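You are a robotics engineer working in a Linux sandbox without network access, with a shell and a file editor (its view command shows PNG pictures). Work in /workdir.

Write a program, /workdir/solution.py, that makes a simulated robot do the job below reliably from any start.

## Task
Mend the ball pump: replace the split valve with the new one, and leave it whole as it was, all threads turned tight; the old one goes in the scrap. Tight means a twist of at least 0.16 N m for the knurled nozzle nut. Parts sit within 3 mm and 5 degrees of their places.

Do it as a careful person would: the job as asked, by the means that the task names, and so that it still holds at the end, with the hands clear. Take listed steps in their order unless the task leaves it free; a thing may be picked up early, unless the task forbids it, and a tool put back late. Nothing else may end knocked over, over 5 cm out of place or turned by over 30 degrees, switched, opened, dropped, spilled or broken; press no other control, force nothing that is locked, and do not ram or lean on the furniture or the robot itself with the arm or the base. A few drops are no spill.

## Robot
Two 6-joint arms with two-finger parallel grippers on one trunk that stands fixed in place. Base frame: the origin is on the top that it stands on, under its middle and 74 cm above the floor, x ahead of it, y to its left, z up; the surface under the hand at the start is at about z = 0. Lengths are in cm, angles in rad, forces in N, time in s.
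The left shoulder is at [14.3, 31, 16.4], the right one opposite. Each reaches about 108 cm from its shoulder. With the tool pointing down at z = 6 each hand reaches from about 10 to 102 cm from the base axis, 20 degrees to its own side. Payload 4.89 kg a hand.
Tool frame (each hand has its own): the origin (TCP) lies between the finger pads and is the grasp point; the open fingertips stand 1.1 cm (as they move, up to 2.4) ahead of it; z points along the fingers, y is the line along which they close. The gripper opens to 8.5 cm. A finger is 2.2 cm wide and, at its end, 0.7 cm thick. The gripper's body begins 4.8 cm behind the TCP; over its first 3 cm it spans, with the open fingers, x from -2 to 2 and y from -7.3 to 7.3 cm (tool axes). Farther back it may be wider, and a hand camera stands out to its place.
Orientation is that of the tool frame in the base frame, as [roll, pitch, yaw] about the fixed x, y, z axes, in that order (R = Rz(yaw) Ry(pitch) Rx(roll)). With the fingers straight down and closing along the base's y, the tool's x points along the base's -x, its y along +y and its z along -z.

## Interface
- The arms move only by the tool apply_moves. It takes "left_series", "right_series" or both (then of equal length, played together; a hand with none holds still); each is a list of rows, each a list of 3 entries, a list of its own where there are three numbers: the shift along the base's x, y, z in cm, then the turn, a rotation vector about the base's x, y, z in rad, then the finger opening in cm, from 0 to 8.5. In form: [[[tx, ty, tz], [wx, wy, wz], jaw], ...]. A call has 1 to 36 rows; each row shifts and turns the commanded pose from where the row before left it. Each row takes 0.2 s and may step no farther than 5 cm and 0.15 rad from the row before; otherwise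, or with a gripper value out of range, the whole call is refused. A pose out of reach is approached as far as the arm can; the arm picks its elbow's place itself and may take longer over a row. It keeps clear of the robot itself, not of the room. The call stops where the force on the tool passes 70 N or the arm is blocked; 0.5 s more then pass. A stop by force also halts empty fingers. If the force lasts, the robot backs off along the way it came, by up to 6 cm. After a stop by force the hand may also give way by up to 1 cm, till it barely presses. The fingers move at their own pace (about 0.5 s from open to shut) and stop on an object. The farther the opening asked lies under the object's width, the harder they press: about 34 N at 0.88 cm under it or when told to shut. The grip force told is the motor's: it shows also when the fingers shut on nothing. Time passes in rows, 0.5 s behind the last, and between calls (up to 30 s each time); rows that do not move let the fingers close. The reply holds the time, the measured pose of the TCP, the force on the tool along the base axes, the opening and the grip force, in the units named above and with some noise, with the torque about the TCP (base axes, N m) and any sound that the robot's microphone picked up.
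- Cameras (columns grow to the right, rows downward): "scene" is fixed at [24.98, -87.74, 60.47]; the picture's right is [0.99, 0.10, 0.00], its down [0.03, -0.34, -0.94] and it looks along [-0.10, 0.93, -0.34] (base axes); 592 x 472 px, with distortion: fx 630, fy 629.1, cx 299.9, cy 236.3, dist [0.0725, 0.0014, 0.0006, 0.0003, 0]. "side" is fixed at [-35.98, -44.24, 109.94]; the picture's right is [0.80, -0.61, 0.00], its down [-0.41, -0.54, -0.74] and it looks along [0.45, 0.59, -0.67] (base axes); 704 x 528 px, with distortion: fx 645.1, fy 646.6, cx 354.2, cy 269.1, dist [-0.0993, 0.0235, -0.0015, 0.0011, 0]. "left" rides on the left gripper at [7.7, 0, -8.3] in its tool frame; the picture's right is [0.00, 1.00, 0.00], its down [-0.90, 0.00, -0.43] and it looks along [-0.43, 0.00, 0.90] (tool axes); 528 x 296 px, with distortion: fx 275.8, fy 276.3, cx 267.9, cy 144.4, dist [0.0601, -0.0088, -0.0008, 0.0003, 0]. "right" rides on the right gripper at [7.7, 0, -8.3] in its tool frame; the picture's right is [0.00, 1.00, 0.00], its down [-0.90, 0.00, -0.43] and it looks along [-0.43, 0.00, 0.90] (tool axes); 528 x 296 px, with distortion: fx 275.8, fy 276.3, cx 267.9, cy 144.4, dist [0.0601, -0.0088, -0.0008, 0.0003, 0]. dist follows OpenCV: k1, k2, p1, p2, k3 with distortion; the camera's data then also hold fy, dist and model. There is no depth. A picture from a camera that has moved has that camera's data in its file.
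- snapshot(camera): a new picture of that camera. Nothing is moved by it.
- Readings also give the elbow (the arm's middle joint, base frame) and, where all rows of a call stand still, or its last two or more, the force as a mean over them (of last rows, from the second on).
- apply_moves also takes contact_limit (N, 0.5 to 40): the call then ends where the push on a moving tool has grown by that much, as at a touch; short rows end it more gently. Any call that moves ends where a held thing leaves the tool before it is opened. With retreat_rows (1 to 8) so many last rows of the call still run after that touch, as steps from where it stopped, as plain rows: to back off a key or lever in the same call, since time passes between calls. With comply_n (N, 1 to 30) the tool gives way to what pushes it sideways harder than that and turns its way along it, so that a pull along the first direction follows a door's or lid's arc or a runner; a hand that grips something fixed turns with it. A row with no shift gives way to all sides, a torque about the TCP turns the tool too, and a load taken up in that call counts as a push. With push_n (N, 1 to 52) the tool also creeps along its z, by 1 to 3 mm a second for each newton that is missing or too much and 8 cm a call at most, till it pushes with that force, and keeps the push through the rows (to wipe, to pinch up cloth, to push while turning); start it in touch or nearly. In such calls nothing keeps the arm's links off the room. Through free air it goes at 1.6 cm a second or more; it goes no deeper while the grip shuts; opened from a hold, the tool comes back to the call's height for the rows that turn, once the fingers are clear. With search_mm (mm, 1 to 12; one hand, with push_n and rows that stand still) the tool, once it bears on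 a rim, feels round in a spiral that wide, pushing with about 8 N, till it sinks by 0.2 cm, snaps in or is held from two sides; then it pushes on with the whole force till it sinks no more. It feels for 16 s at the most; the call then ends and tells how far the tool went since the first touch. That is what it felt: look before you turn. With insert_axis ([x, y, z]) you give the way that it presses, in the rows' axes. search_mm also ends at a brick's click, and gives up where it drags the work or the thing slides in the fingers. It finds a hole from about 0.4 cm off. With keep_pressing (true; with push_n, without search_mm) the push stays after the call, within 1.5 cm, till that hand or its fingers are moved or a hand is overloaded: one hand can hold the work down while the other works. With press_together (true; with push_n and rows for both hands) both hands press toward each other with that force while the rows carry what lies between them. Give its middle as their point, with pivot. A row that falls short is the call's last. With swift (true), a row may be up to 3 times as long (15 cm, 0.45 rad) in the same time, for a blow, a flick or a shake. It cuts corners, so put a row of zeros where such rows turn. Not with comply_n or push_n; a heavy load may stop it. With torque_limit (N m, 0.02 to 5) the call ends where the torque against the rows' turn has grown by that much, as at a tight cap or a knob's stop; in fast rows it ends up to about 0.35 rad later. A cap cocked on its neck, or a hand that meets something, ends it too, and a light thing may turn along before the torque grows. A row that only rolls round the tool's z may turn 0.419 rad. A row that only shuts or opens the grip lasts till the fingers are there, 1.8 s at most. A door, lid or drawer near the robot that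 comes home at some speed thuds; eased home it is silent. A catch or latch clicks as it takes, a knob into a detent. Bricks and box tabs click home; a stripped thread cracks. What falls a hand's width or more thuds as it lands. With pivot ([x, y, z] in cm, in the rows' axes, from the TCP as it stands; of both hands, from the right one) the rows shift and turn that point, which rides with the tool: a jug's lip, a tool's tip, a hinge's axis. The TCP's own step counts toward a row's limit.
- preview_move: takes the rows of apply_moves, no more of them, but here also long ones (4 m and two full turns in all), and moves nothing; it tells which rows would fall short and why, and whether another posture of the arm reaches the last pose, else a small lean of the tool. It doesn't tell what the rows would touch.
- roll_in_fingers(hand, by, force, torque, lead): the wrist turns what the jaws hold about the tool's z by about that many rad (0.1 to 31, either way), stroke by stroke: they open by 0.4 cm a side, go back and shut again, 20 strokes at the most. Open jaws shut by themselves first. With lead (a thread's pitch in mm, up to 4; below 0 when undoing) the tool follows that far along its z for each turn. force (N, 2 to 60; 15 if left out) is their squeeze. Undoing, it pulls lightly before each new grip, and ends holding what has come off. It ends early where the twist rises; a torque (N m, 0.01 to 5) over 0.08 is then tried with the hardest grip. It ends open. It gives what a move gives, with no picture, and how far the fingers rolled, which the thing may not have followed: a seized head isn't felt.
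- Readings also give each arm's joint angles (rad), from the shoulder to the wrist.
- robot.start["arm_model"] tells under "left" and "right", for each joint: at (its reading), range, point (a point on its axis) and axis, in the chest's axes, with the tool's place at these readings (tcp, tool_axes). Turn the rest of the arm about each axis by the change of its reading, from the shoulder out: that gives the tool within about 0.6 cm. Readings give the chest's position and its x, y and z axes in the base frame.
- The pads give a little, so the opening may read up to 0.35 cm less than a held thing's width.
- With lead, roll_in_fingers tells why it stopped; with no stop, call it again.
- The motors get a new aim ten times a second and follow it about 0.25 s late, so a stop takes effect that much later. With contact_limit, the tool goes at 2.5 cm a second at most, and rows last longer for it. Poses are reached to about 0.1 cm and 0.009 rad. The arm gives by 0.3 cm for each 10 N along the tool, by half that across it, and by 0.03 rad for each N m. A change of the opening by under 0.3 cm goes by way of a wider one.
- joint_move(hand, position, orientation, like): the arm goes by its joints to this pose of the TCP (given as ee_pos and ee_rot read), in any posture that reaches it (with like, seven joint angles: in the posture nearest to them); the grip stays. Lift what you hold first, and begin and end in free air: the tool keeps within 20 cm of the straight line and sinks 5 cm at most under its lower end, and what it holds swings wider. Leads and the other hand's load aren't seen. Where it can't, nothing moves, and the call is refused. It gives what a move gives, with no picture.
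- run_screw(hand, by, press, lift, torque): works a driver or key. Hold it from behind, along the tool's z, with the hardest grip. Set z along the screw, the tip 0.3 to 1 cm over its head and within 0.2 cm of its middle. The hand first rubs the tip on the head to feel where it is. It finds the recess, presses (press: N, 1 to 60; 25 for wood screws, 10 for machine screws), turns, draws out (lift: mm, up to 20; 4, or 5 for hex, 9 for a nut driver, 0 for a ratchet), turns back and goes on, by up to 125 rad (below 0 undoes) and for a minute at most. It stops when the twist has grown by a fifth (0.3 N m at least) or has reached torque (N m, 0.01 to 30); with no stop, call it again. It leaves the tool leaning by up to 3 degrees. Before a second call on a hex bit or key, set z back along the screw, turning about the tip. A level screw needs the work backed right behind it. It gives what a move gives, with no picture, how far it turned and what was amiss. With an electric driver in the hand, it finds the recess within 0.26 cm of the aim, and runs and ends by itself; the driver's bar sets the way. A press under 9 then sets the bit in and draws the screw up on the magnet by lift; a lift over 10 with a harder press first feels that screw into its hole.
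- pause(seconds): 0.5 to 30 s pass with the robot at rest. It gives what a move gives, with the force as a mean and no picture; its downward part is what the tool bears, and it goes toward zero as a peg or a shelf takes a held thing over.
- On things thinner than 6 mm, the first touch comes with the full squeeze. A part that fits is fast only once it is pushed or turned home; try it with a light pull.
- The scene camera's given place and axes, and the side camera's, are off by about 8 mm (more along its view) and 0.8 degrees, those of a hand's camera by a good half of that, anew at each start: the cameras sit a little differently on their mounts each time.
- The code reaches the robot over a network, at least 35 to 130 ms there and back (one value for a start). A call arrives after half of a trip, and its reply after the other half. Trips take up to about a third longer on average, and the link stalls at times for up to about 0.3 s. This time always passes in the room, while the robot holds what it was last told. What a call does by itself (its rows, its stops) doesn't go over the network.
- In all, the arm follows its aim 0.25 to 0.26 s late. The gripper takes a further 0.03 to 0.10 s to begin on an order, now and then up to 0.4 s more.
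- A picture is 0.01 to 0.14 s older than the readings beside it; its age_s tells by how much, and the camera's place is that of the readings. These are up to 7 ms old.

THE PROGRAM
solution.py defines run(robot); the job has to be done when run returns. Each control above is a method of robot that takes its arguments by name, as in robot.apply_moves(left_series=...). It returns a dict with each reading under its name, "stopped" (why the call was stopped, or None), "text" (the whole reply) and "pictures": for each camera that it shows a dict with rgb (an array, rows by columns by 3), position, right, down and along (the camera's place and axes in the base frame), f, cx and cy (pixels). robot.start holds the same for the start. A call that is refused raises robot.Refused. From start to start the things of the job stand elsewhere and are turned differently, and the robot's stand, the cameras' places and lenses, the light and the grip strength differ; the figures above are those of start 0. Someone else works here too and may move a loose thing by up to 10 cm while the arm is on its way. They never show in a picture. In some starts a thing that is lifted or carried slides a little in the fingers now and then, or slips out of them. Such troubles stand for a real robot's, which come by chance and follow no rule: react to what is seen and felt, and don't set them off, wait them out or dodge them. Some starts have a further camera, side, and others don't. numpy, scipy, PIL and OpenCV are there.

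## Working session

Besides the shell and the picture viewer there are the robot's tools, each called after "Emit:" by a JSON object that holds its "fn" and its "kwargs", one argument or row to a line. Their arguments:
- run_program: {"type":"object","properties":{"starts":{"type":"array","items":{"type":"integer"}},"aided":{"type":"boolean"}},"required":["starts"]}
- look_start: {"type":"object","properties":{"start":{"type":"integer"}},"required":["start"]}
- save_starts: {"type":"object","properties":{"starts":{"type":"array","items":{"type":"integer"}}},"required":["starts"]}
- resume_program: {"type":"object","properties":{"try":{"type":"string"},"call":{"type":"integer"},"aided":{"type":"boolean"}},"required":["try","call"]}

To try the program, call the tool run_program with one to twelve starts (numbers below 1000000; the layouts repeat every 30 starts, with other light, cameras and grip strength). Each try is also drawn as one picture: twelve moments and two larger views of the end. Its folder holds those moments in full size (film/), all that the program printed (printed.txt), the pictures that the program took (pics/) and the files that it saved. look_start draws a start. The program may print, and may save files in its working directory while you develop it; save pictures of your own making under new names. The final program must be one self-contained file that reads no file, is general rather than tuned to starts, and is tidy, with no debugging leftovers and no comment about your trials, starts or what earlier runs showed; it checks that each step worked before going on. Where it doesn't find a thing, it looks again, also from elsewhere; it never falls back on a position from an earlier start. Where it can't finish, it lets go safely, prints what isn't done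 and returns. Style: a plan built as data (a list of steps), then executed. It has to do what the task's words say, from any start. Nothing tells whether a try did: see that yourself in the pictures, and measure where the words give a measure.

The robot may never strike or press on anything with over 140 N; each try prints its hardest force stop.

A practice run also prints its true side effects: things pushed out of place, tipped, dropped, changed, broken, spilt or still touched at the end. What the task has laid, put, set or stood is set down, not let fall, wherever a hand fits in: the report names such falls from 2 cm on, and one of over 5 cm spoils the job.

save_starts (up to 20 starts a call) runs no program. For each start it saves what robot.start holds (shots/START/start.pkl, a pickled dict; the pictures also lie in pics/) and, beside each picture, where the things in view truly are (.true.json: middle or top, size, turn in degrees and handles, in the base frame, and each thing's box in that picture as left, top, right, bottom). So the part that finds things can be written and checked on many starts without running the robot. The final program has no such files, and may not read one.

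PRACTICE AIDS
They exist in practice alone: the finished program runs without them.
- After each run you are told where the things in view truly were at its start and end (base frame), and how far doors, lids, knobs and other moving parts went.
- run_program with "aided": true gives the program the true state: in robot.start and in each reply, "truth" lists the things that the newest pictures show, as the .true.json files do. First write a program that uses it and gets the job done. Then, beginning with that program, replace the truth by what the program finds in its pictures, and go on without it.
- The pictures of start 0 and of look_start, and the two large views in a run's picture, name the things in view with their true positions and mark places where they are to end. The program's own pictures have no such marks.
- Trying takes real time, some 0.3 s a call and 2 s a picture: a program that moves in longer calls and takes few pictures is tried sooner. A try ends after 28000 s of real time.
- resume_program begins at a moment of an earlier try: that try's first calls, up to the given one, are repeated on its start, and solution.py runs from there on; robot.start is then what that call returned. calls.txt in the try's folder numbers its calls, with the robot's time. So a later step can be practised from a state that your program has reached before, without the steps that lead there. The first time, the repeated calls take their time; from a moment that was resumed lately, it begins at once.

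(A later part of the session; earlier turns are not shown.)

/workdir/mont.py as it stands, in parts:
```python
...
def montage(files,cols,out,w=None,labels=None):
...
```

```bash
cd /workdir; cat src/collect.py; cat geo.py mont.py crop.py
```

```text
import pickle, time
np.set_printoptions(precision=2, suppress=True, linewidth=200)
CAM=np.array([7.7,0,-8.3]); CAMAX=unit([-0.43,0,0.9])
def view_pose(target, dist, heading, lean):
    R=pointing_down(heading,lean); return np.array(target,float)-dist*(R@CAMAX)-R@CAM, R
SPEC={'nut':dict(name='knurled nozzle nut',w=3.25,h=1.8,tip=0.3,seat=13.9),'nozzle':dict(name='pump nozzle',w=1.9,h=4.9,tip=0.6,seat=14.8),
      'old':dict(name='split valve',w=1.4,h=2.4,tip=1.42,seat=13.6),'new':dict(name='valve',w=1.4,h=2.4,tip=1.42,seat=13.6)}
class Job:
    def __init__(s,robot):
        s.robot=robot; s.L=Hand(robot,'left'); s.H=Hand(robot,'right'); s.T={}; s.log=[]; s.upd(robot.start); s.held=None
    def upd(s,r):
        s.now={t['name']:t for t in r.get('truth',[])}; s.T.update(s.now)
    def snap(s,tag):
        r=s.robot.snapshot(camera='right'); s.upd(r)
        s.log.append(dict(tag=tag,pic=r['pictures']['right'],truth=r.get('truth'),known=dict(s.T),pose=s.H.pose,jaw=float(s.H.reading('width')),held=s.held))
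        if s.held:
            t=s.now.get(SPEC[s.held]['name'])
            if t: p,R=s.H.pose; print('   ',tag,'inhand',(np.array(t['centre'])-p)@R,'tilt',t['tilt'],'w',s.H.reading('width'),'t',s.H.reply['clock'])
            else: print('   ',tag,'not in view','w',s.H.reading('width'))
    def c(s,k): return np.array(s.T[SPEC[k]['name'] if k in SPEC else k]['centre'],float)
    def blocks(s,skip=None):
        B=list(ROBOT_BLOCKS)+[column(s.pump,2.5,13.6),Block(at_height(s.pump,1.5),[2.5,5,1.5])]
        if 'leaflet' in s.T:
            t=s.T['leaflet']; a=np.radians(t['yaw']+90); Rz=turn(a*UP); Rm=Rz@turn([0,0.49,0])
            B.append(Block(np.array(t['centre'])+Rz@[-2.6,0,0]+Rm@[5,0,0],[5,21,15],0,Rm))
        for k in SPEC:
            if k!=skip and k!=s.held and SPEC[k]['name'] in s.T: c=s.c(k); B.append(column(c,SPEC[k]['w']/2,c[2]+SPEC[k]['h']/2))
        return B
    def room(s,p,R,jaw,skip=None):
        B=s.blocks(skip); return min(gap(body_balls(p,R,jaw),B),gap(finger_balls(p,R,jaw),B)+1)
    def go(s,p,R,**k):
        H=s.H; a=H.aim; b=(np.array(p,float),R)
        z=max(a[0][2],b[0][2])
        for h in [z,max(z,12),max(z,20),max(z,26),max(z,33)]:
            way=[a,(at_height(a[0],h),a[1]),(at_height(b[0],h),b[1]),b]
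            mid=poses_along(way[1],way[2],2)
            if min(s.room(*q,H.jaw) for q in mid)>(1.2 if not s.held else 2.0): break
        P=[q for u,v in zip(way,way[1:]) if np.linalg.norm(u[0]-v[0])+np.abs(u[1]-v[1]).sum()>1e-3 for q in poses_along(u,v)]
        ok=H.follow(P,**k)
        if not ok: print('   go failed',b[0],H.pose[0],H.stopped)
        return ok
    def heading(s,p,jaw,skip=None,pref=np.pi/2):
        C=[]
        for lean in (0,0.2,-0.2,0.4,-0.4):
          for h in np.arange(-1.5,4.3,0.26):
            R=pointing_down(h,lean); q=p+FINGERTIP*(-UP-R[:,2])
            if abs(wrist_roll(q,R))>ROLL_LIMIT-0.1: continue
            r=min(s.room(q+z*UP,R,jaw,skip) for z in (0,3,6,9))
            C.append((min(r,2.5)-0.1*abs(h-pref)-3*abs(lean),r,h,lean,q,R))
        C.sort(key=lambda c:-c[0])
        for c in C[:25]:
            way=[s.H.aim,(at_height(s.H.aim[0],30),s.H.aim[1]),(at_height(c[4],30),c[5]),(c[4],c[5])]
            if s.H.can_follow([q for u,v in zip(way,way[1:]) for q in poses_along(u,v)]):
                print('   heading %.2f lean %.1f room %.1f'%(c[2],c[3],c[1])); return c[4],c[5]
            print('   no',np.round(c[1:4],2))
        raise Trouble('no heading')
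    def park(s):
        L=s.L; q=L.reading('joint angles')
        def post(pan,lift,elbow): return [pan,lift,0,elbow,lift+elbow,np.pi/2,q[6]]
        if q[0]<-1.2:
            L.follow([(at_height(L.aim[0],z),L.aim[1]) for z in np.linspace(L.aim[0][2],47,5)[1:]]); q=L.reading('joint angles')
            ok=L.sweep_joints([post(-1.9,q[1],q[3]),post(-2.88,0,1.25)])
        else:
            pan=max(q[0],-0.4)
            ok=L.sweep_joints([post(pan,q[1],q[3]),post(pan,-0.3,0.85),post(2.6,-0.3,0.85),post(2.6,0.15,0.9)])
        print('park',ok,L.pose[0],L.stopped)
    def pick(s,k):
        S=SPEC[k]; H=s.H
        for n in range(4):
            c=s.c(k); t=s.T[S['name']]
            if t['tilt']>10: raise Trouble('lying '+k)
            foot=t['foot_top_z'][0]; jaw=S['w']+2.4
            p,R=s.heading(at_height(c,foot+S['tip']+FINGERTIP),jaw,k); H.jaw=jaw
            s.go(p+9*UP,R); s.snap('hover '+k)
            if apart(c,s.c(k))>0.5: print('   moved',k,c,s.c(k)); continue
            H.move(p+3.5*UP,R); s.snap('near '+k)
            if apart(c,s.c(k))>0.5: print('   moved2',k,c,s.c(k)); continue
            H.move(p,R,step=0.5,contact_limit=8); s.snap('open '+k)
            H.set_jaw(S['w']-1.0); w=H.reading('width')
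            if abs(w-S['w'])>0.3: print('   missed',w); H.set_jaw(jaw); H.move(p+12*UP); s.snap('missed'); continue
            s.held=k; s.inhand=((at_height(s.c(k),foot)-H.pose[0])@H.pose[1])*[1,0,1]; s.snap('gripped '+k); return
        raise Trouble('pick')
    def check(s,tag):
        s.snap(tag)
        if s.H.reading('width')<SPEC[s.held]['w']-0.4:
            k=s.held; s.held=None; print('LOST',k,s.H.stopped); s.H.jaw=8.5
            s.go(*view_pose([17,15,0],48,np.pi/2,-0.3)); s.snap('lost'); print(s.T[SPEC[k]['name']]); raise Trouble('lost')
    def put(s,spot):
        H=s.H; k=s.held
        p,R=s.heading(np.array(spot)+(SPEC[k]['tip']+FINGERTIP)*UP,SPEC[k]['w']+2)
        s.go(p+6*UP,R); s.check('above spot '+k); H.move(p+UP,R); H.move(p-0.6*UP,R,step=0.2,contact_limit=3); s.check('down '+k)
        H.set_jaw(SPEC[k]['w']+2); s.held=None; H.move(p+9*UP,R); s.snap('put '+k)
    def spot(s):
        best=None
        for x in np.arange(12,30,2):
            for y in np.arange(-10,12,2):
                p=np.array([x,y,3.]); r=min(gap(np.array([[x,y,z,0] for z in (1,10)]),s.blocks()),9)-0.1*apart(p,[20,5])
                if best is None or r>best[0]: best=(r,at_height(p,0))
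        return best[1]
    def inspect(s,tag):
        for h,lean in ((np.pi/2,0.45),(np.pi/2+1.2,0.2)):
            s.go(*view_pose(at_height(s.pump,15.5),19,h,lean)); s.snap('inspect '+tag)
    def lift(s,z):
        s.H.move(at_height(s.H.aim[0],z),step=0.6,rest=4); print('   F',s.H.reading('force')); s.check('lifted '+s.held)
    def fit(s,k):
        H=s.H; S=SPEC[k]; s.pick(k); H.move(H.aim[0]+5*UP); s.check('lifted '+k)
        R=turn((np.pi/2-np.arctan2(-H.aim[1][1,0],-H.aim[1][0,0]))*UP)@H.aim[1]
        p=at_height(s.pump,S['seat'])-R@s.inhand
        top={'new':14.8,'nozzle':16,'nut':19.7}[k]-S['seat']
        s.go(p+(top+3)*UP,R); s.check('over pump '+k)
        H.move(p+(top+0.5)*UP,R,step=1); s.check('at pump '+k)
        goal=0.5 if k=='nut' else 0
        for n in range(3):
            H.move(at_height(H.aim[0],p[2]-0.3),step=0.15,contact_limit=3); d=H.pose[0]-p; print('   descent',d,H.stopped[:60])
            if d[2]<goal+0.2: break
            H.feel_in(6,4); d=H.pose[0]-p; print('   search',d,H.reply['clock'],H.stopped[:60])
            if d[2]<goal+0.2: break
        s.check('seated '+k)
        if k=='nut':
            for n in range(6):
                H.roll(by=12,lead=1.6,force=30,torque=0.25); print('   roll',H.stopped,H.reply.get('fingers rolled'),H.reply.get('strokes'),H.pose[0]-p,H.reply['clock'])
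                if H.stopped: break
            s.snap('tight')
        H.set_jaw(S['w']+2); s.held=None; H.move(at_height(H.aim[0],25),step=1); s.snap('left '+k); s.inspect(k)
    def all(s):
        H=s.H
        H.move(at_height(H.aim[0],42)); H.move([38,-2,42],pointing_down(1.9,-0.1)); s.snap('lookout')
        s.park(); s.pump=s.c('nut')
        for tgt,d,h,lean in (([16,20,0],50,0,-0.4),([20,20,8],32,0,0.1),([19,18,8],34,np.pi/2,0.2),([16,20,5],38,np.pi/2,-0.4),([16,20,8],33,np.pi,0.0)):
            s.go(*view_pose(tgt,d,h,lean)); s.snap('survey')
        s.inspect('start')
        s.pick('nut'); H.set_jaw(4.5)
        for n in range(8):
            H.roll(by=-6.28 if n%2==0 else -12,lead=-1.6,force=30); print('   roll',H.stopped,H.reply.get('fingers rolled'),H.reply.get('strokes'),H.pose[0],H.reply['clock'])
            if 'come off' in H.stopped: break
        else: raise Trouble('nut on')
        H.jaw=2.25; s.check('undone'); s.lift(23.5); s.put(s.spot())
        s.inspect('no nut'); s.pick('nozzle'); s.lift(21); s.put(s.spot())
        s.inspect('no nozzle'); s.pick('old'); s.lift(20); s.put(s.T['scrap']['top'])
        s.inspect('empty')
        for k in ('new','nozzle','nut'): s.fit(k)
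def run(robot):
    j=Job(robot); t=time.time()
    try: j.all()
    except Trouble as e: print('TROUBLE',e)
    finally:
        pickle.dump(j.log,open('log.pkl','wb')); print('real',time.time()-t)
import numpy as np, cv2, pickle
def S(i): return pickle.load(open(f'/workdir/shots/{i}/start.pkl','rb'))
def K(c): return np.array([[c['f'],0,c['cx']],[0,c.get('fy',c['f']),c['cy']],[0,0,1.]])
def ray(c,uv):
    p=cv2.undistortPoints(np.array([[uv]],float),K(c),np.array(c['dist'],float))[0,0]
    d=p[0]*np.array(c['right'])+p[1]*np.array(c['down'])+np.array(c['along']); return d/np.linalg.norm(d)
def proj(c,P):
    P=np.atleast_2d(P).astype(float); Rm=np.array([c['right'],c['down'],c['along']])
    Q=(P-np.array(c['position']))@Rm.T
    return cv2.projectPoints(Q,np.zeros(3),np.zeros(3),K(c),np.array(c['dist'],float))[0][:,0]
def tri(obs):
    A=np.zeros((3,3));b=np.zeros(3)
    for c,uv in obs:
        d=ray(c,uv);M=np.eye(3)-np.outer(d,d);A+=M;b+=M@np.array(c['position'])
    return np.linalg.solve(A,b)
def onz(c,uv,z):
    d=ray(c,uv);p=np.array(c['position']);return p+d*(z-p[2])/d[2]
def ony(c,uv,y):
    d=ray(c,uv);p=np.array(c['position']);return p+d*(y-p[1])/d[1]
import sys,cv2,numpy as np
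def montage(files,cols,out,w=None,labels=None):
    ims=[cv2.imread(f) if isinstance(f,str) else f for f in files]
    if w: ims=[cv2.resize(i,(w,int(i.shape[0]*w/i.shape[1])),interpolation=cv2.INTER_AREA if w<i.shape[1] else cv2.INTER_CUBIC) for i in ims]
    H=max(i.shape[0] for i in ims);W=max(i.shape[1] for i in ims)
    rows=(len(ims)+cols-1)//cols
    M=np.zeros((rows*H,cols*W,3),np.uint8)
    for k,i in enumerate(ims):
        y,x=(k//cols)*H,(k%cols)*W
        M[y:y+i.shape[0],x:x+i.shape[1]]=i
        if labels: cv2.putText(M,str(labels[k]),(x+3,y+14),0,0.5,(0,255,255),1)
    cv2.imwrite(out,M)
if __name__=='__main__':
    montage(sys.argv[4:],int(sys.argv[2]),sys.argv[1],int(sys.argv[3]) or None,[f.split('/')[-1][:-4] for f in sys.argv[4:]])
import sys,cv2
from mont import montage
out,cols,x0,y0,x1,y1,k=sys.argv[1],*map(int,sys.argv[2:8])
fs=sys.argv[8:]
montage([cv2.resize(cv2.imread(f)[y0:y1,x0:x1],None,fx=k,fy=k,interpolation=cv2.INTER_CUBIC) for f in fs],cols,out,None,[f.split('/')[-1][:-4] for f in fs])
```

```bash
cd /workdir; cat > show.py <<'E'
import sys,pickle,cv2
from mont import montage
L=pickle.load(open(sys.argv[1]+'/log.pkl','rb'))
cols=int(sys.argv[2]); w=int(sys.argv[3])
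idx=[int(a) for a in sys.argv[4:]] or range(len(L))
montage([L[i]['pic']['rgb'][:,:,::-1].copy() for i in idx],cols,'v/a.png',w or None,[f"{i} {L[i]['tag']}" for i in idx])
E
python3 - <<'E'
import pickle
L=pickle.load(open('/workdir/runs/012_start3/log.pkl','rb'))
print([(i,l['tag']) for i,l in enumerate(L)])
print({k:v for k,v in L[1]['pic'].items() if k!='rgb'})
for t in L[1]['known'].values(): print(t)
E
python3 show.py runs/012_start3 3 0 0 1 2 3 4 5 6 7 8 9 10 11; ls runs/012_start3
```

```text
[(0, 'lookout'), (1, 'survey'), (2, 'survey'), (3, 'survey'), (4, 'survey'), (5, 'survey'), (6, 'inspect start'), (7, 'inspect start'), (8, 'hover nut'), (9, 'near nut'), (10, 'open nut'), (11, 'gripped nut'), (12, 'undone'), (13, 'lifted nut'), (14, 'above spot nut'), (15, 'down nut'), (16, 'put nut'), (17, 'inspect no nut'), (18, 'inspect no nut'), (19, 'hover nozzle'), (20, 'near nozzle'), (21, 'open nozzle'), (22, 'gripped nozzle'), (23, 'lifted nozzle'), (24, 'above spot nozzle'), (25, 'down nozzle'), (26, 'put nozzle'), (27, 'inspect no nozzle'), (28, 'inspect no nozzle'), (29, 'hover old'), (30, 'near old'), (31, 'open old'), (32, 'gripped old'), (33, 'lifted old'), (34, 'above spot old'), (35, 'down old'), (36, 'put old'), (37, 'inspect empty'), (38, 'inspect empty'), (39, 'hover new'), (40, 'near new'), (41, 'open new'), (42, 'gripped new'), (43, 'lifted new'), (44, 'over pump new'), (45, 'at pump new'), (46, 'seated new'), (47, 'left new'), (48, 'inspect new'), (49, 'inspect new'), (50, 'hover nozzle'), (51, 'near nozzle'), (52, 'open nozzle'), (53, 'gripped nozzle'), (54, 'lifted nozzle'), (55, 'over pump nozzle'), (56, 'at pump nozzle'), (57, 'seated nozzle'), (58, 'left nozzle'), (59, 'inspect nozzle'), (60, 'inspect nozzle'), (61, 'hover nut'), (62, 'near nut'),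 (63, 'open nut'), (64, 'gripped nut'), (65, 'lifted nut'), (66, 'over pump nut'), (67, 'at pump nut'), (68, 'seated nut'), (69, 'tight'), (70, 'left nut'), (71, 'inspect nut'), (72, 'inspect nut')]
{'position': array([13.8 , 19.99, 49.86]), 'right': array([ 1.5e-03,  1.0e+00, -6.0e-04]), 'down': array([ 0.999 , -0.0014,  0.0459]), 'along': array([ 4.59e-02, -6.00e-04, -9.99e-01]), 'f': 275.8, 'cx': 267.9, 'cy': 144.4, 'fy': 276.3, 'dist': array([ 0.0601, -0.0088, -0.0008,  0.0003,  0.    ]), 'model': 'radial', 'age_s': 0.089}
{'name': 'valve', 'centre': [9.6, 16.0, 1.2], 'size': [1.4, 1.4, 2.4], 'yaw': -14.0, 'tilt': 0, 'foot_top_z': [0.0, 2.4]}
{'name': 'pump nozzle', 'centre': [17.0, 25.0, 17.3], 'size': [2.3, 2.3, 4.9], 'yaw': -90.0, 'tilt': 0, 'foot_top_z': [14.8, 19.7]}
{'name': 'knurled nozzle nut', 'centre': [17.0, 25.0, 14.8], 'size': [3.2, 3.2, 1.8], 'yaw': -90.0, 'tilt': 0, 'foot_top_z': [13.9, 15.7]}
{'name': 'scrap', 'top': [18.8, 39.6, 0.4], 'size': [11.2, 8.2], 'yaw': -86.0}
{'name': 'wiring chart', 'centre': [51.4, -40.0, 13.3], 'size': [42.0, 19.3, 26.5], 'yaw': -90.0, 'tilt': 0, 'foot_top_z': [0.0, 26.5]}
{'name': 'leaflet', 'centre': [39.9, 26.2, 13.3], 'size': [42.0, 19.3, 26.5], 'yaw': -94.0, 'tilt': 0, 'foot_top_z': [0.0, 26.5]}
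{'name': 'pump body', 'centre': [17.0, 25.0, 7.9], 'size': [7.0, 3.6, 13.8], 'yaw': -90.0, 'tilt': 0, 'foot_top_z': [1.0, 14.8]}
{'name': 'scrap tray', 'centre': [18.8, 39.6, 1.4], 'size': [12.0, 9.0, 2.8], 'yaw': -86.0, 'tilt': 0, 'foot_top_z': [0.0, 2.8]}
{'name': 'insulating tape', 'centre': [53.0, -7.0, 1.0], 'size': [6.2, 6.2, 1.9], 'yaw': -90.0, 'tilt': 0, 'foot_top_z': [0.0, 1.9]}
calls.txt
film
film.png
log.pkl
pics
printed.txt
solution.py
```

View /workdir/v/a.png

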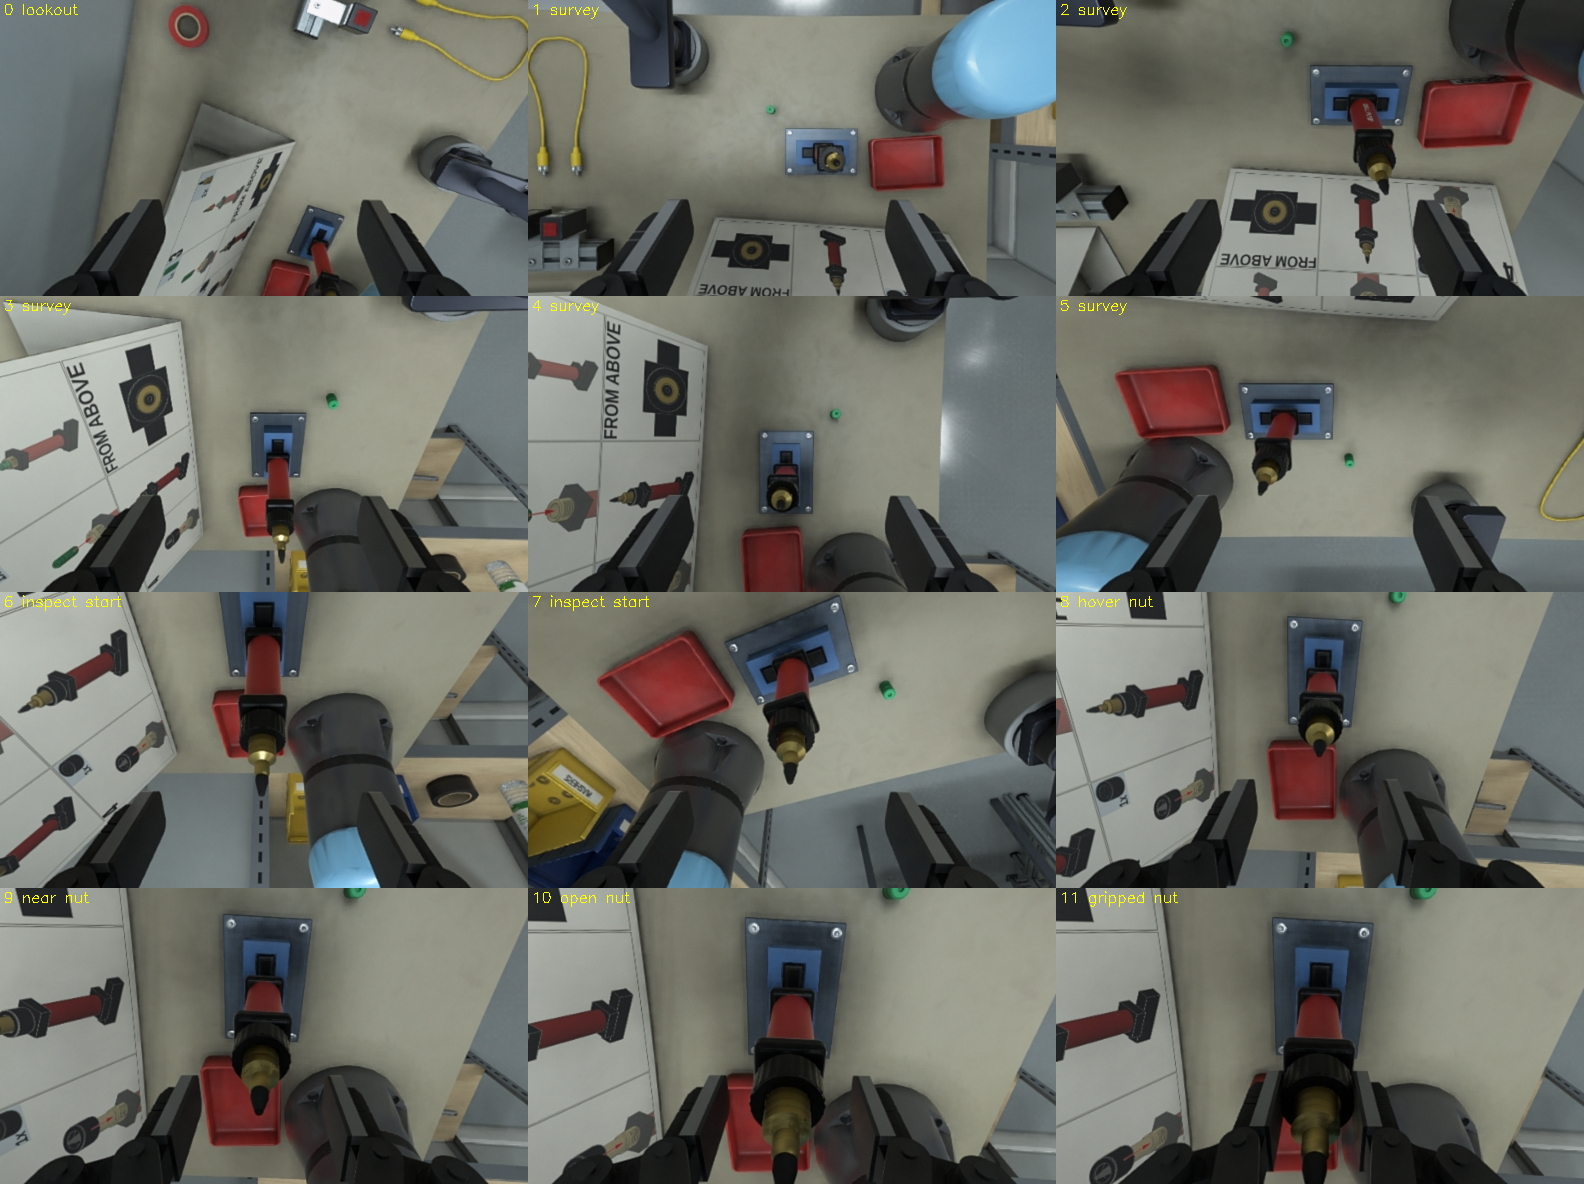

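```bash
cd /workdir; python3 show.py runs/012_start3 3 0 13 15 16 17 19 22 23 26 27 28 32 33; cp v/a.png v/b.png; python3 show.py runs/012_start3 3 0 36 37 38 39 40 42 44 45 48 49 50 55
```

```text
(no output)
```

View /workdir/v/b.png

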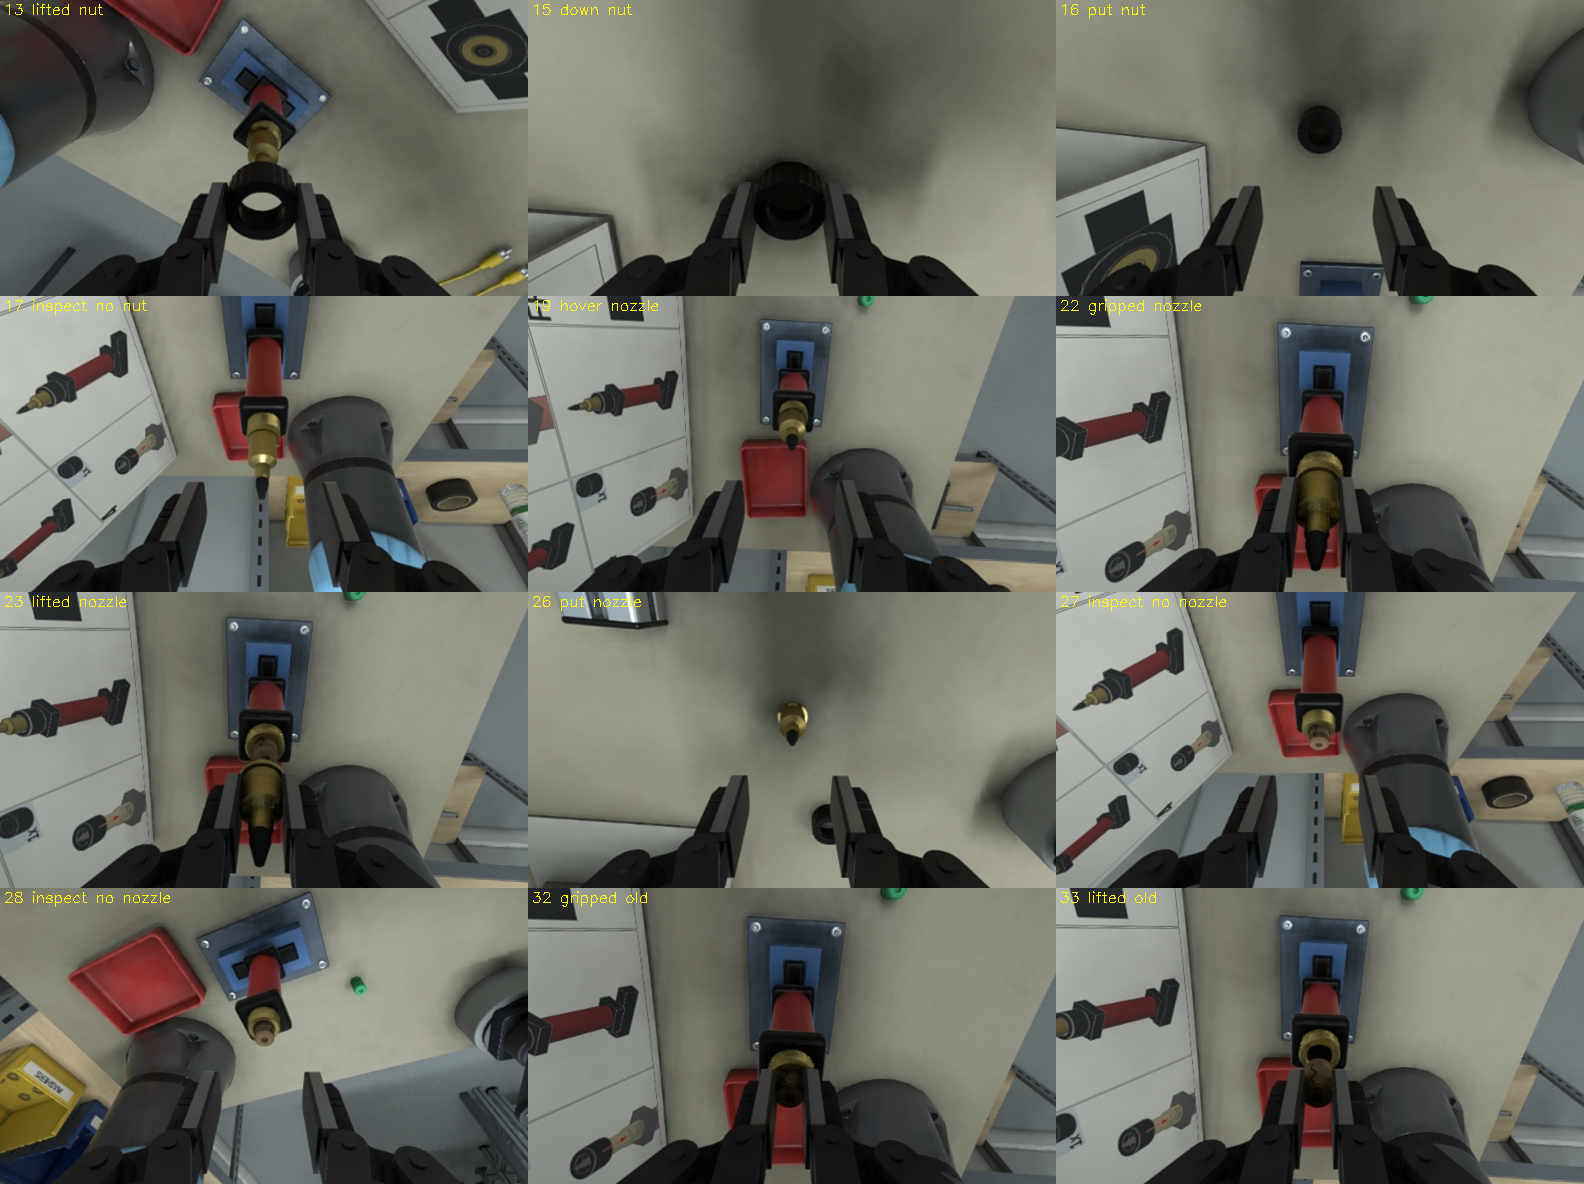

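View /workdir/v/a.png

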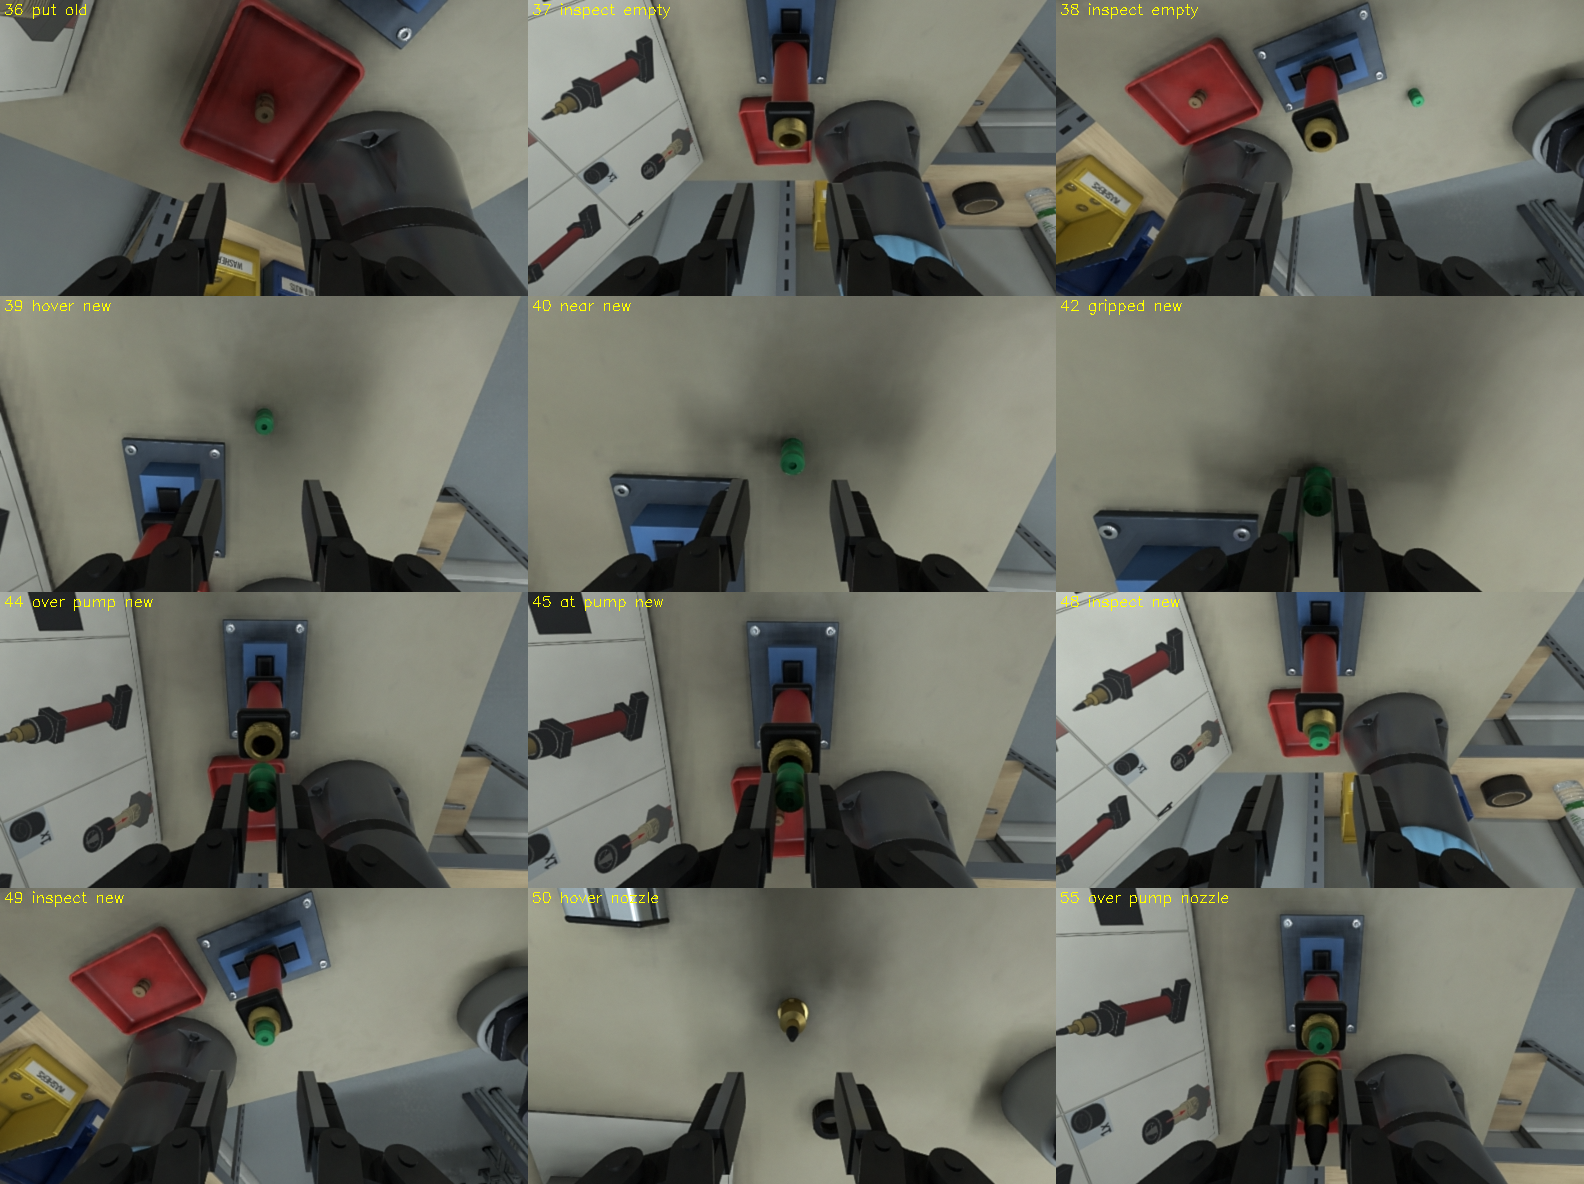

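```bash
cd /workdir; (cat src/motion.py; cat <<'E'
_out=open('out.txt','w')
_print=print
def print(*a):
    _print(*a,file=_out,flush=True)
    if any(w in str(a[0]) for w in ('LOST','TROUBLE','moved','missed')): _print(*a)
E
cat src/collect.py) > solution.py; python3 -c "import ast;ast.parse(open('solution.py').read())"; df -h /workdir | tail -1; du -sh runs
```

```text
/dev/vda        252G  1.9G   80G   3% /
448M	runs
```

Emit:
{"fn": "run_program", "kwargs": {
  "starts": [1,2,5,7,9,10,12,13,15,16,17,18],
  "aided": true
}}

```text
start 1: the program ran to its end; ended at 438 s after 173 calls; force stops 0; side effects: none; picture: runs/013_start1/film.png
truly, at the start (base frame, cm): valve middle [15.8, 5.0, 1.2], turned 38.0 degrees; pump nozzle middle [17.0, 20.0, 17.3], turned -90.0 degrees; knurled nozzle nut middle [17.0, 20.0, 14.8], turned -90.0 degrees; scrap top [4.3, 24.9, 0.4], turned 111.0 degrees; leaflet middle [45.4, 19.5, 13.3], turned -93.0 degrees; insulating tape middle [53.0, -12.0, 1.0], turned -90.0 degrees
truly, at the end (base frame, cm): valve middle [17.0, 20.0, 14.8], turned 53.0 degrees; pump nozzle middle [17.0, 20.0, 17.3], turned -89.0 degrees; knurled nozzle nut middle [17.0, 20.0, 14.8], turned -89.0 degrees; split valve middle [4.2, 25.0, 1.6], turned -91.0 degrees; scrap top [4.3, 24.9, 0.4], turned 111.0 degrees; pump body middle [17.0, 20.0, 7.9], turned -90.0 degrees; scrap tray middle [4.3, 24.9, 1.4], turned 111.0 degrees; leaflet middle [45.4, 19.5, 13.3], turned -93.0 degrees

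start 2: the program ran to its end; ended at 477 s after 178 calls; force stops 0; side effects: none; picture: runs/013_start2/film.png
truly, at the start (base frame, cm): valve middle [2.6, 25.7, 1.2], turned -15.0 degrees; pump nozzle middle [17.0, 20.0, 17.3], turned -90.0 degrees; knurled nozzle nut middle [17.0, 20.0, 14.8], turned -90.0 degrees; wiring chart middle [51.4, -45.0, 13.3], turned -90.0 degrees; insulating tape middle [53.0, -12.0, 1.0], turned -90.0 degrees; leaflet middle [44.5, 20.9, 13.3], turned -79.0 degrees
truly, at the end (base frame, cm): pump nozzle middle [17.0, 19.9, 17.3], turned -92.0 degrees; knurled nozzle nut middle [17.0, 20.0, 14.8], turned -89.0 degrees; split valve middle [19.0, 36.6, 1.6], turned -77.0 degrees; scrap top [19.3, 36.4, 0.4], turned -77.0 degrees; pump body middle [17.0, 20.0, 7.9], turned -90.0 degrees; scrap tray middle [19.3, 36.4, 1.4], turned -77.0 degrees; leaflet middle [44.5, 20.9, 13.3], turned -79.0 degrees

start 5: the program ran to its end; ended at 416 s after 174 calls; force stops 0; side effects: none; picture: runs/013_start5/film.png
truly, at the start (base frame, cm): valve middle [24.6, 28.0, 1.2], turned 69.0 degrees; pump nozzle middle [17.0, 20.0, 17.3], turned -90.0 degrees; knurled nozzle nut middle [17.0, 20.0, 14.8], turned -90.0 degrees; wiring chart middle [51.4, -45.0, 13.3], turned -90.0 degrees; insulating tape middle [53.0, -12.0, 1.0], turned -90.0 degrees; yellow plug middle [18.9, -28.2, 0.7], turned -90.0 degrees; yellow plug middle [18.9, -22.8, 0.7], turned -90.0 degrees
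truly, at the end (base frame, cm): valve middle [17.0, 19.9, 14.8], turned 65.0 degrees; pump nozzle middle [17.0, 20.0, 17.3], turned -87.0 degrees; knurled nozzle nut middle [17.0, 20.0, 14.8], turned -89.0 degrees; split valve middle [21.7, 39.2, 1.6], turned -61.0 degrees; scrap top [21.7, 39.1, 0.4], turned -68.0 degrees; pump body middle [17.0, 20.0, 7.9], turned -90.0 degrees; scrap tray middle [21.7, 39.1, 1.4], turned -68.0 degrees; leaflet middle [46.1, 15.6, 13.3], turned -74.0 degrees

start 7: the program ran to its end; ended at 443 s after 189 calls; force stops 0; side effects: none; picture: runs/013_start7/film.png
truly, at the start (base frame, cm): valve middle [15.6, 7.1, 1.2], turned -164.0 degrees; pump nozzle middle [17.0, 20.0, 17.3], turned -90.0 degrees; knurled nozzle nut middle [17.0, 20.0, 14.8], turned -90.0 degrees; scrap top [22.1, 40.8, 0.4], turned -101.0 degrees; leaflet middle [41.2, 19.4, 13.3], turned -92.0 degrees; insulating tape middle [53.0, -12.0, 1.0], turned -90.0 degrees
truly, at the end (base frame, cm): valve middle [17.0, 20.0, 14.8], turned -142.0 degrees; pump nozzle middle [17.0, 20.0, 17.3], turned -87.0 degrees; knurled nozzle nut middle [17.0, 20.0, 14.8], turned -88.0 degrees; split valve middle [22.0, 41.0, 1.6], turned -71.0 degrees; scrap top [22.1, 40.8, 0.4], turned -101.0 degrees; pump body middle [17.0, 20.0, 7.9], turned -89.0 degrees; leaflet middle [41.2, 19.4, 13.3], turned -92.0 degrees; scrap tray middle [22.1, 40.8, 1.4], turned -101.0 degrees

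start 9: the program ran to its end; ended at 433 s after 175 calls; force stops 0; side effects: none; picture: runs/013_start9/film.png
truly, at the start (base frame, cm): valve middle [28.3, 23.0, 1.2], turned 142.0 degrees; pump nozzle middle [17.0, 20.0, 17.3], turned -90.0 degrees; knurled nozzle nut middle [17.0, 20.0, 14.8], turned -90.0 degrees; scrap top [22.5, 36.2, 0.4], turned -59.0 degrees; leaflet middle [44.4, 24.0, 13.3], turned -92.0 degrees; insulating tape middle [53.0, -12.0, 1.0], turned -90.0 degrees; pump body middle [17.0, 20.0, 7.9], turned -90.0 degrees; scrap tray middle [22.5, 36.2, 1.4], turned -59.0 degrees
truly, at the end (base frame, cm): valve middle [17.0, 20.0, 14.8], turned 147.0 degrees; pump nozzle middle [17.0, 20.0, 17.3], turned -87.0 degrees; knurled nozzle nut middle [17.0, 20.0, 14.8], turned -87.0 degrees; split valve middle [22.5, 36.3, 1.6], turned -90.0 degrees; scrap top [22.6, 36.2, 0.4], turned -59.0 degrees; pump body middle [17.0, 20.0, 7.9], turned -90.0 degrees; scrap tray middle [22.6, 36.2, 1.4], turned -59.0 degrees; leaflet middle [44.4, 24.0, 13.3], turned -92.0 degrees

start 10: the program ran to its end; ended at 418 s after 173 calls; force stops 0; side effects: none; picture: runs/013_start10/film.png
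truly, at the start (base frame, cm): valve middle [24.3, 27.1, 1.2], turned -25.0 degrees; pump nozzle middle [17.0, 20.0, 17.3], turned -90.0 degrees; knurled nozzle nut middle [17.0, 20.0, 14.8], turned -90.0 degrees; scrap top [20.6, 39.6, 0.4], turned -84.0 degrees; wiring chart middle [51.4, -45.0, 13.3], turned -90.0 degrees; insulating tape middle [53.0, -12.0, 1.0], turned -90.0 degrees; yellow plug middle [18.9, -28.2, 0.7], turned -90.0 degrees; yellow plug middle [18.9, -22.8, 0.7], turned -90.0 degrees; blue plug middle [18.9, -35.8, 0.7], turned -90.0 degrees
truly, at the end (base frame, cm): valve middle [17.0, 20.0, 14.8], turned -29.0 degrees; pump nozzle middle [17.0, 20.0, 17.3], turned -91.0 degrees; knurled nozzle nut middle [17.0, 20.0, 14.8], turned -90.0 degrees; split valve middle [20.5, 39.6, 1.6], turned -61.0 degrees; scrap top [20.6, 39.6, 0.4], turned -84.0 degrees; pump body middle [17.0, 20.0, 7.9], turned -90.0 degrees; leaflet middle [42.0, 25.5, 13.3], turned -84.0 degrees; scrap tray middle [20.6, 39.6, 1.4], turned -84.0 degrees

start 12: the program ran to its end; ended at 436 s after 175 calls; force stops 0; side effects: none; picture: runs/013_start12/film.png
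truly, at the start (base frame, cm): valve middle [13.6, 29.4, 1.2], turned -168.0 degrees; pump nozzle middle [17.0, 20.0, 17.3], turned -90.0 degrees; knurled nozzle nut middle [17.0, 20.0, 14.8], turned -90.0 degrees; scrap top [2.0, 23.8, 0.4], turned 89.0 degrees; ream of paper middle [-5.0, 84.8, 38.3], turned 2.0 degrees; leaflet middle [37.9, 22.2, 13.3], turned -97.0 degrees
truly, at the end (base frame, cm): valve middle [17.0, 20.0, 14.8], turned 179.0 degrees; pump nozzle middle [17.0, 20.0, 17.3], turned -91.0 degrees; knurled nozzle nut middle [17.0, 20.0, 14.8], turned -74.0 degrees; split valve middle [1.9, 23.9, 1.6], turned -89.0 degrees; scrap top [1.9, 23.8, 0.4], turned 89.0 degrees; pump body middle [17.0, 20.0, 7.9], turned -90.0 degrees; leaflet middle [37.9, 22.2, 13.3], turned -97.0 degrees; scrap tray middle [1.9, 23.8, 1.4], turned 89.0 degrees; ream of paper middle [-5.0, 84.8, 38.3], turned 2.0 degrees

start 13: the program ran to its end; ended at 418 s after 173 calls; force stops 0; side effects: none; picture: runs/013_start13/film.png
truly, at the start (base frame, cm): valve middle [26.7, 14.1, 1.2], turned 161.0 degrees; pump nozzle middle [17.0, 20.0, 17.3], turned -90.0 degrees; knurled nozzle nut middle [17.0, 20.0, 14.8], turned -90.0 degrees; scrap top [23.4, 38.0, 0.4], turned -92.0 degrees; ream of paper middle [-5.0, 84.8, 38.3], turned 2.0 degrees; leaflet middle [41.0, 18.1, 13.3], turned -89.0 degrees; pump body middle [17.0, 20.0, 7.9], turned -90.0 degrees
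truly, at the end (base frame, cm): valve middle [17.0, 20.1, 14.8], turned 173.0 degrees; pump nozzle middle [17.0, 20.0, 17.3], turned -89.0 degrees; knurled nozzle nut middle [17.0, 20.0, 14.8], turned -88.0 degrees; split valve middle [23.4, 38.0, 1.6], turned -113.0 degrees; scrap top [23.4, 38.0, 0.4], turned -92.0 degrees; pump body middle [17.0, 20.0, 7.9], turned -89.0 degrees; leaflet middle [41.0, 18.1, 13.3], turned -89.0 degrees; scrap tray middle [23.4, 38.0, 1.4], turned -92.0 degrees; ream of paper middle [-5.0, 84.8, 38.3], turned 2.0 degrees

start 15: the program ran to its end; ended at 212 s after 62 calls; force stops 0; side effects: none; picture: runs/013_start15/film.png
truly, at the start (base frame, cm): valve middle [4.1, 23.5, 1.2], turned 10.0 degrees; pump nozzle middle [17.0, 20.0, 17.3], turned -90.0 degrees; knurled nozzle nut middle [17.0, 20.0, 14.8], turned -90.0 degrees; scrap top [17.4, 34.8, 0.4], turned -90.0 degrees; wiring chart middle [51.4, -45.0, 13.3], turned -90.0 degrees; insulating tape middle [53.0, -12.0, 1.0], turned -90.0 degrees
truly, at the end (base frame, cm): valve middle [4.1, 23.5, 1.2], turned 10.0 degrees; pump nozzle middle [17.0, 20.1, 17.3], turned -93.0 degrees; knurled nozzle nut middle [20.0, 4.0, 0.9], turned -88.0 degrees; scrap top [17.4, 34.8, 0.4], turned -90.0 degrees; pump body middle [17.0, 20.0, 7.9], turned -90.0 degrees; leaflet middle [46.5, 19.0, 13.3], turned -82.0 degrees; scrap tray middle [17.4, 34.8, 1.4], turned -90.0 degrees
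LOST nozzle stopped in row 10 (right hand): the held thing left the tool; the commanded pose is now the measured one
TROUBLE lost

start 16: the program ran to its end; ended at 421 s after 192 calls; force stops 0; side effects: none; picture: runs/013_start16/film.png
truly, at the start (base frame, cm): valve middle [8.9, 17.7, 1.2], turned -157.0 degrees; pump nozzle middle [17.0, 25.0, 17.3], turned -90.0 degrees; knurled nozzle nut middle [17.0, 25.0, 14.8], turned -90.0 degrees; scrap top [23.7, 40.6, 0.4], turned -94.0 degrees; pump body middle [17.0, 25.0, 7.9], turned -90.0 degrees; leaflet middle [42.9, 30.7, 13.3], turned -83.0 degrees; insulating tape middle [53.0, -7.0, 1.0], turned -90.0 degrees; scrap tray middle [23.7, 40.6, 1.4], turned -94.0 degrees
truly, at the end (base frame, cm): valve middle [17.0, 25.0, 14.8], turned -158.0 degrees; pump nozzle middle [17.0, 25.0, 17.3], turned -90.0 degrees; knurled nozzle nut middle [17.0, 25.0, 14.8], turned -85.0 degrees; split valve middle [23.7, 40.9, 1.6], turned -88.0 degrees; scrap top [23.7, 40.7, 0.4], turned -94.0 degrees; pump body middle [17.0, 25.0, 7.9], turned -90.0 degrees; leaflet middle [42.9, 30.7, 13.3], turned -83.0 degrees; scrap tray middle [23.7, 40.7, 1.4], turned -94.0 degrees

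start 17: the program ran to its end; ended at 296 s after 137 calls; force stops 0; side effects: none; picture: runs/013_start17/film.png
truly, at the start (base frame, cm): valve middle [5.7, 12.4, 1.2], turned -56.0 degrees; pump nozzle middle [17.0, 20.0, 17.3], turned -90.0 degrees; knurled nozzle nut middle [17.0, 20.0, 14.8], turned -90.0 degrees; scrap top [22.9, 35.7, 0.4], turned -108.0 degrees; leaflet middle [47.4, 20.5, 13.3], turned -97.0 degrees; pump body middle [17.0, 20.0, 7.9], turned -90.0 degrees; insulating tape middle [53.0, -12.0, 1.0], turned -90.0 degrees; scrap tray middle [22.9, 35.7, 1.4], turned -108.0 degrees
truly, at the end (base frame, cm): valve middle [17.0, 20.0, 14.8], turned -58.0 degrees; pump nozzle middle [16.8, -9.3, 0.9], turned 23.0 degrees; knurled nozzle nut middle [20.1, 4.0, 0.9], turned -87.0 degrees; split valve middle [22.9, 35.7, 1.6], turned -87.0 degrees; scrap top [22.9, 35.7, 0.4], turned -108.0 degrees; pump body middle [17.0, 20.0, 7.9], turned -90.0 degrees; leaflet middle [47.4, 20.5, 13.3], turned -97.0 degrees; scrap tray middle [22.9, 35.7, 1.4], turned -108.0 degrees
LOST nozzle 
TROUBLE lost

start 18: the program ran to its end; ended at 440 s after 173 calls; force stops 0; side effects: none; picture: runs/013_start18/film.png
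truly, at the start (base frame, cm): valve middle [4.9, 9.3, 1.2], turned 131.0 degrees; pump nozzle middle [17.0, 20.0, 17.3], turned -90.0 degrees; knurled nozzle nut middle [17.0, 20.0, 14.8], turned -90.0 degrees; scrap top [19.3, 38.6, 0.4], turned -89.0 degrees; wiring chart middle [51.4, -45.0, 13.3], turned -90.0 degrees; insulating tape middle [53.0, -12.0, 1.0], turned -90.0 degrees
truly, at the end (base frame, cm): valve middle [17.0, 20.0, 14.8], turned 128.0 degrees; pump nozzle middle [17.0, 20.0, 17.3], turned -88.0 degrees; knurled nozzle nut middle [17.0, 20.0, 14.8], turned -89.0 degrees; split valve middle [19.1, 38.8, 1.6], turned -59.0 degrees; scrap top [19.3, 38.6, 0.4], turned -89.0 degrees; pump body middle [17.0, 20.0, 7.9], turned -90.0 degrees; leaflet middle [43.6, 16.7, 13.3], turned -70.0 degrees; scrap tray middle [19.3, 38.6, 1.4], turned -89.0 degrees
```

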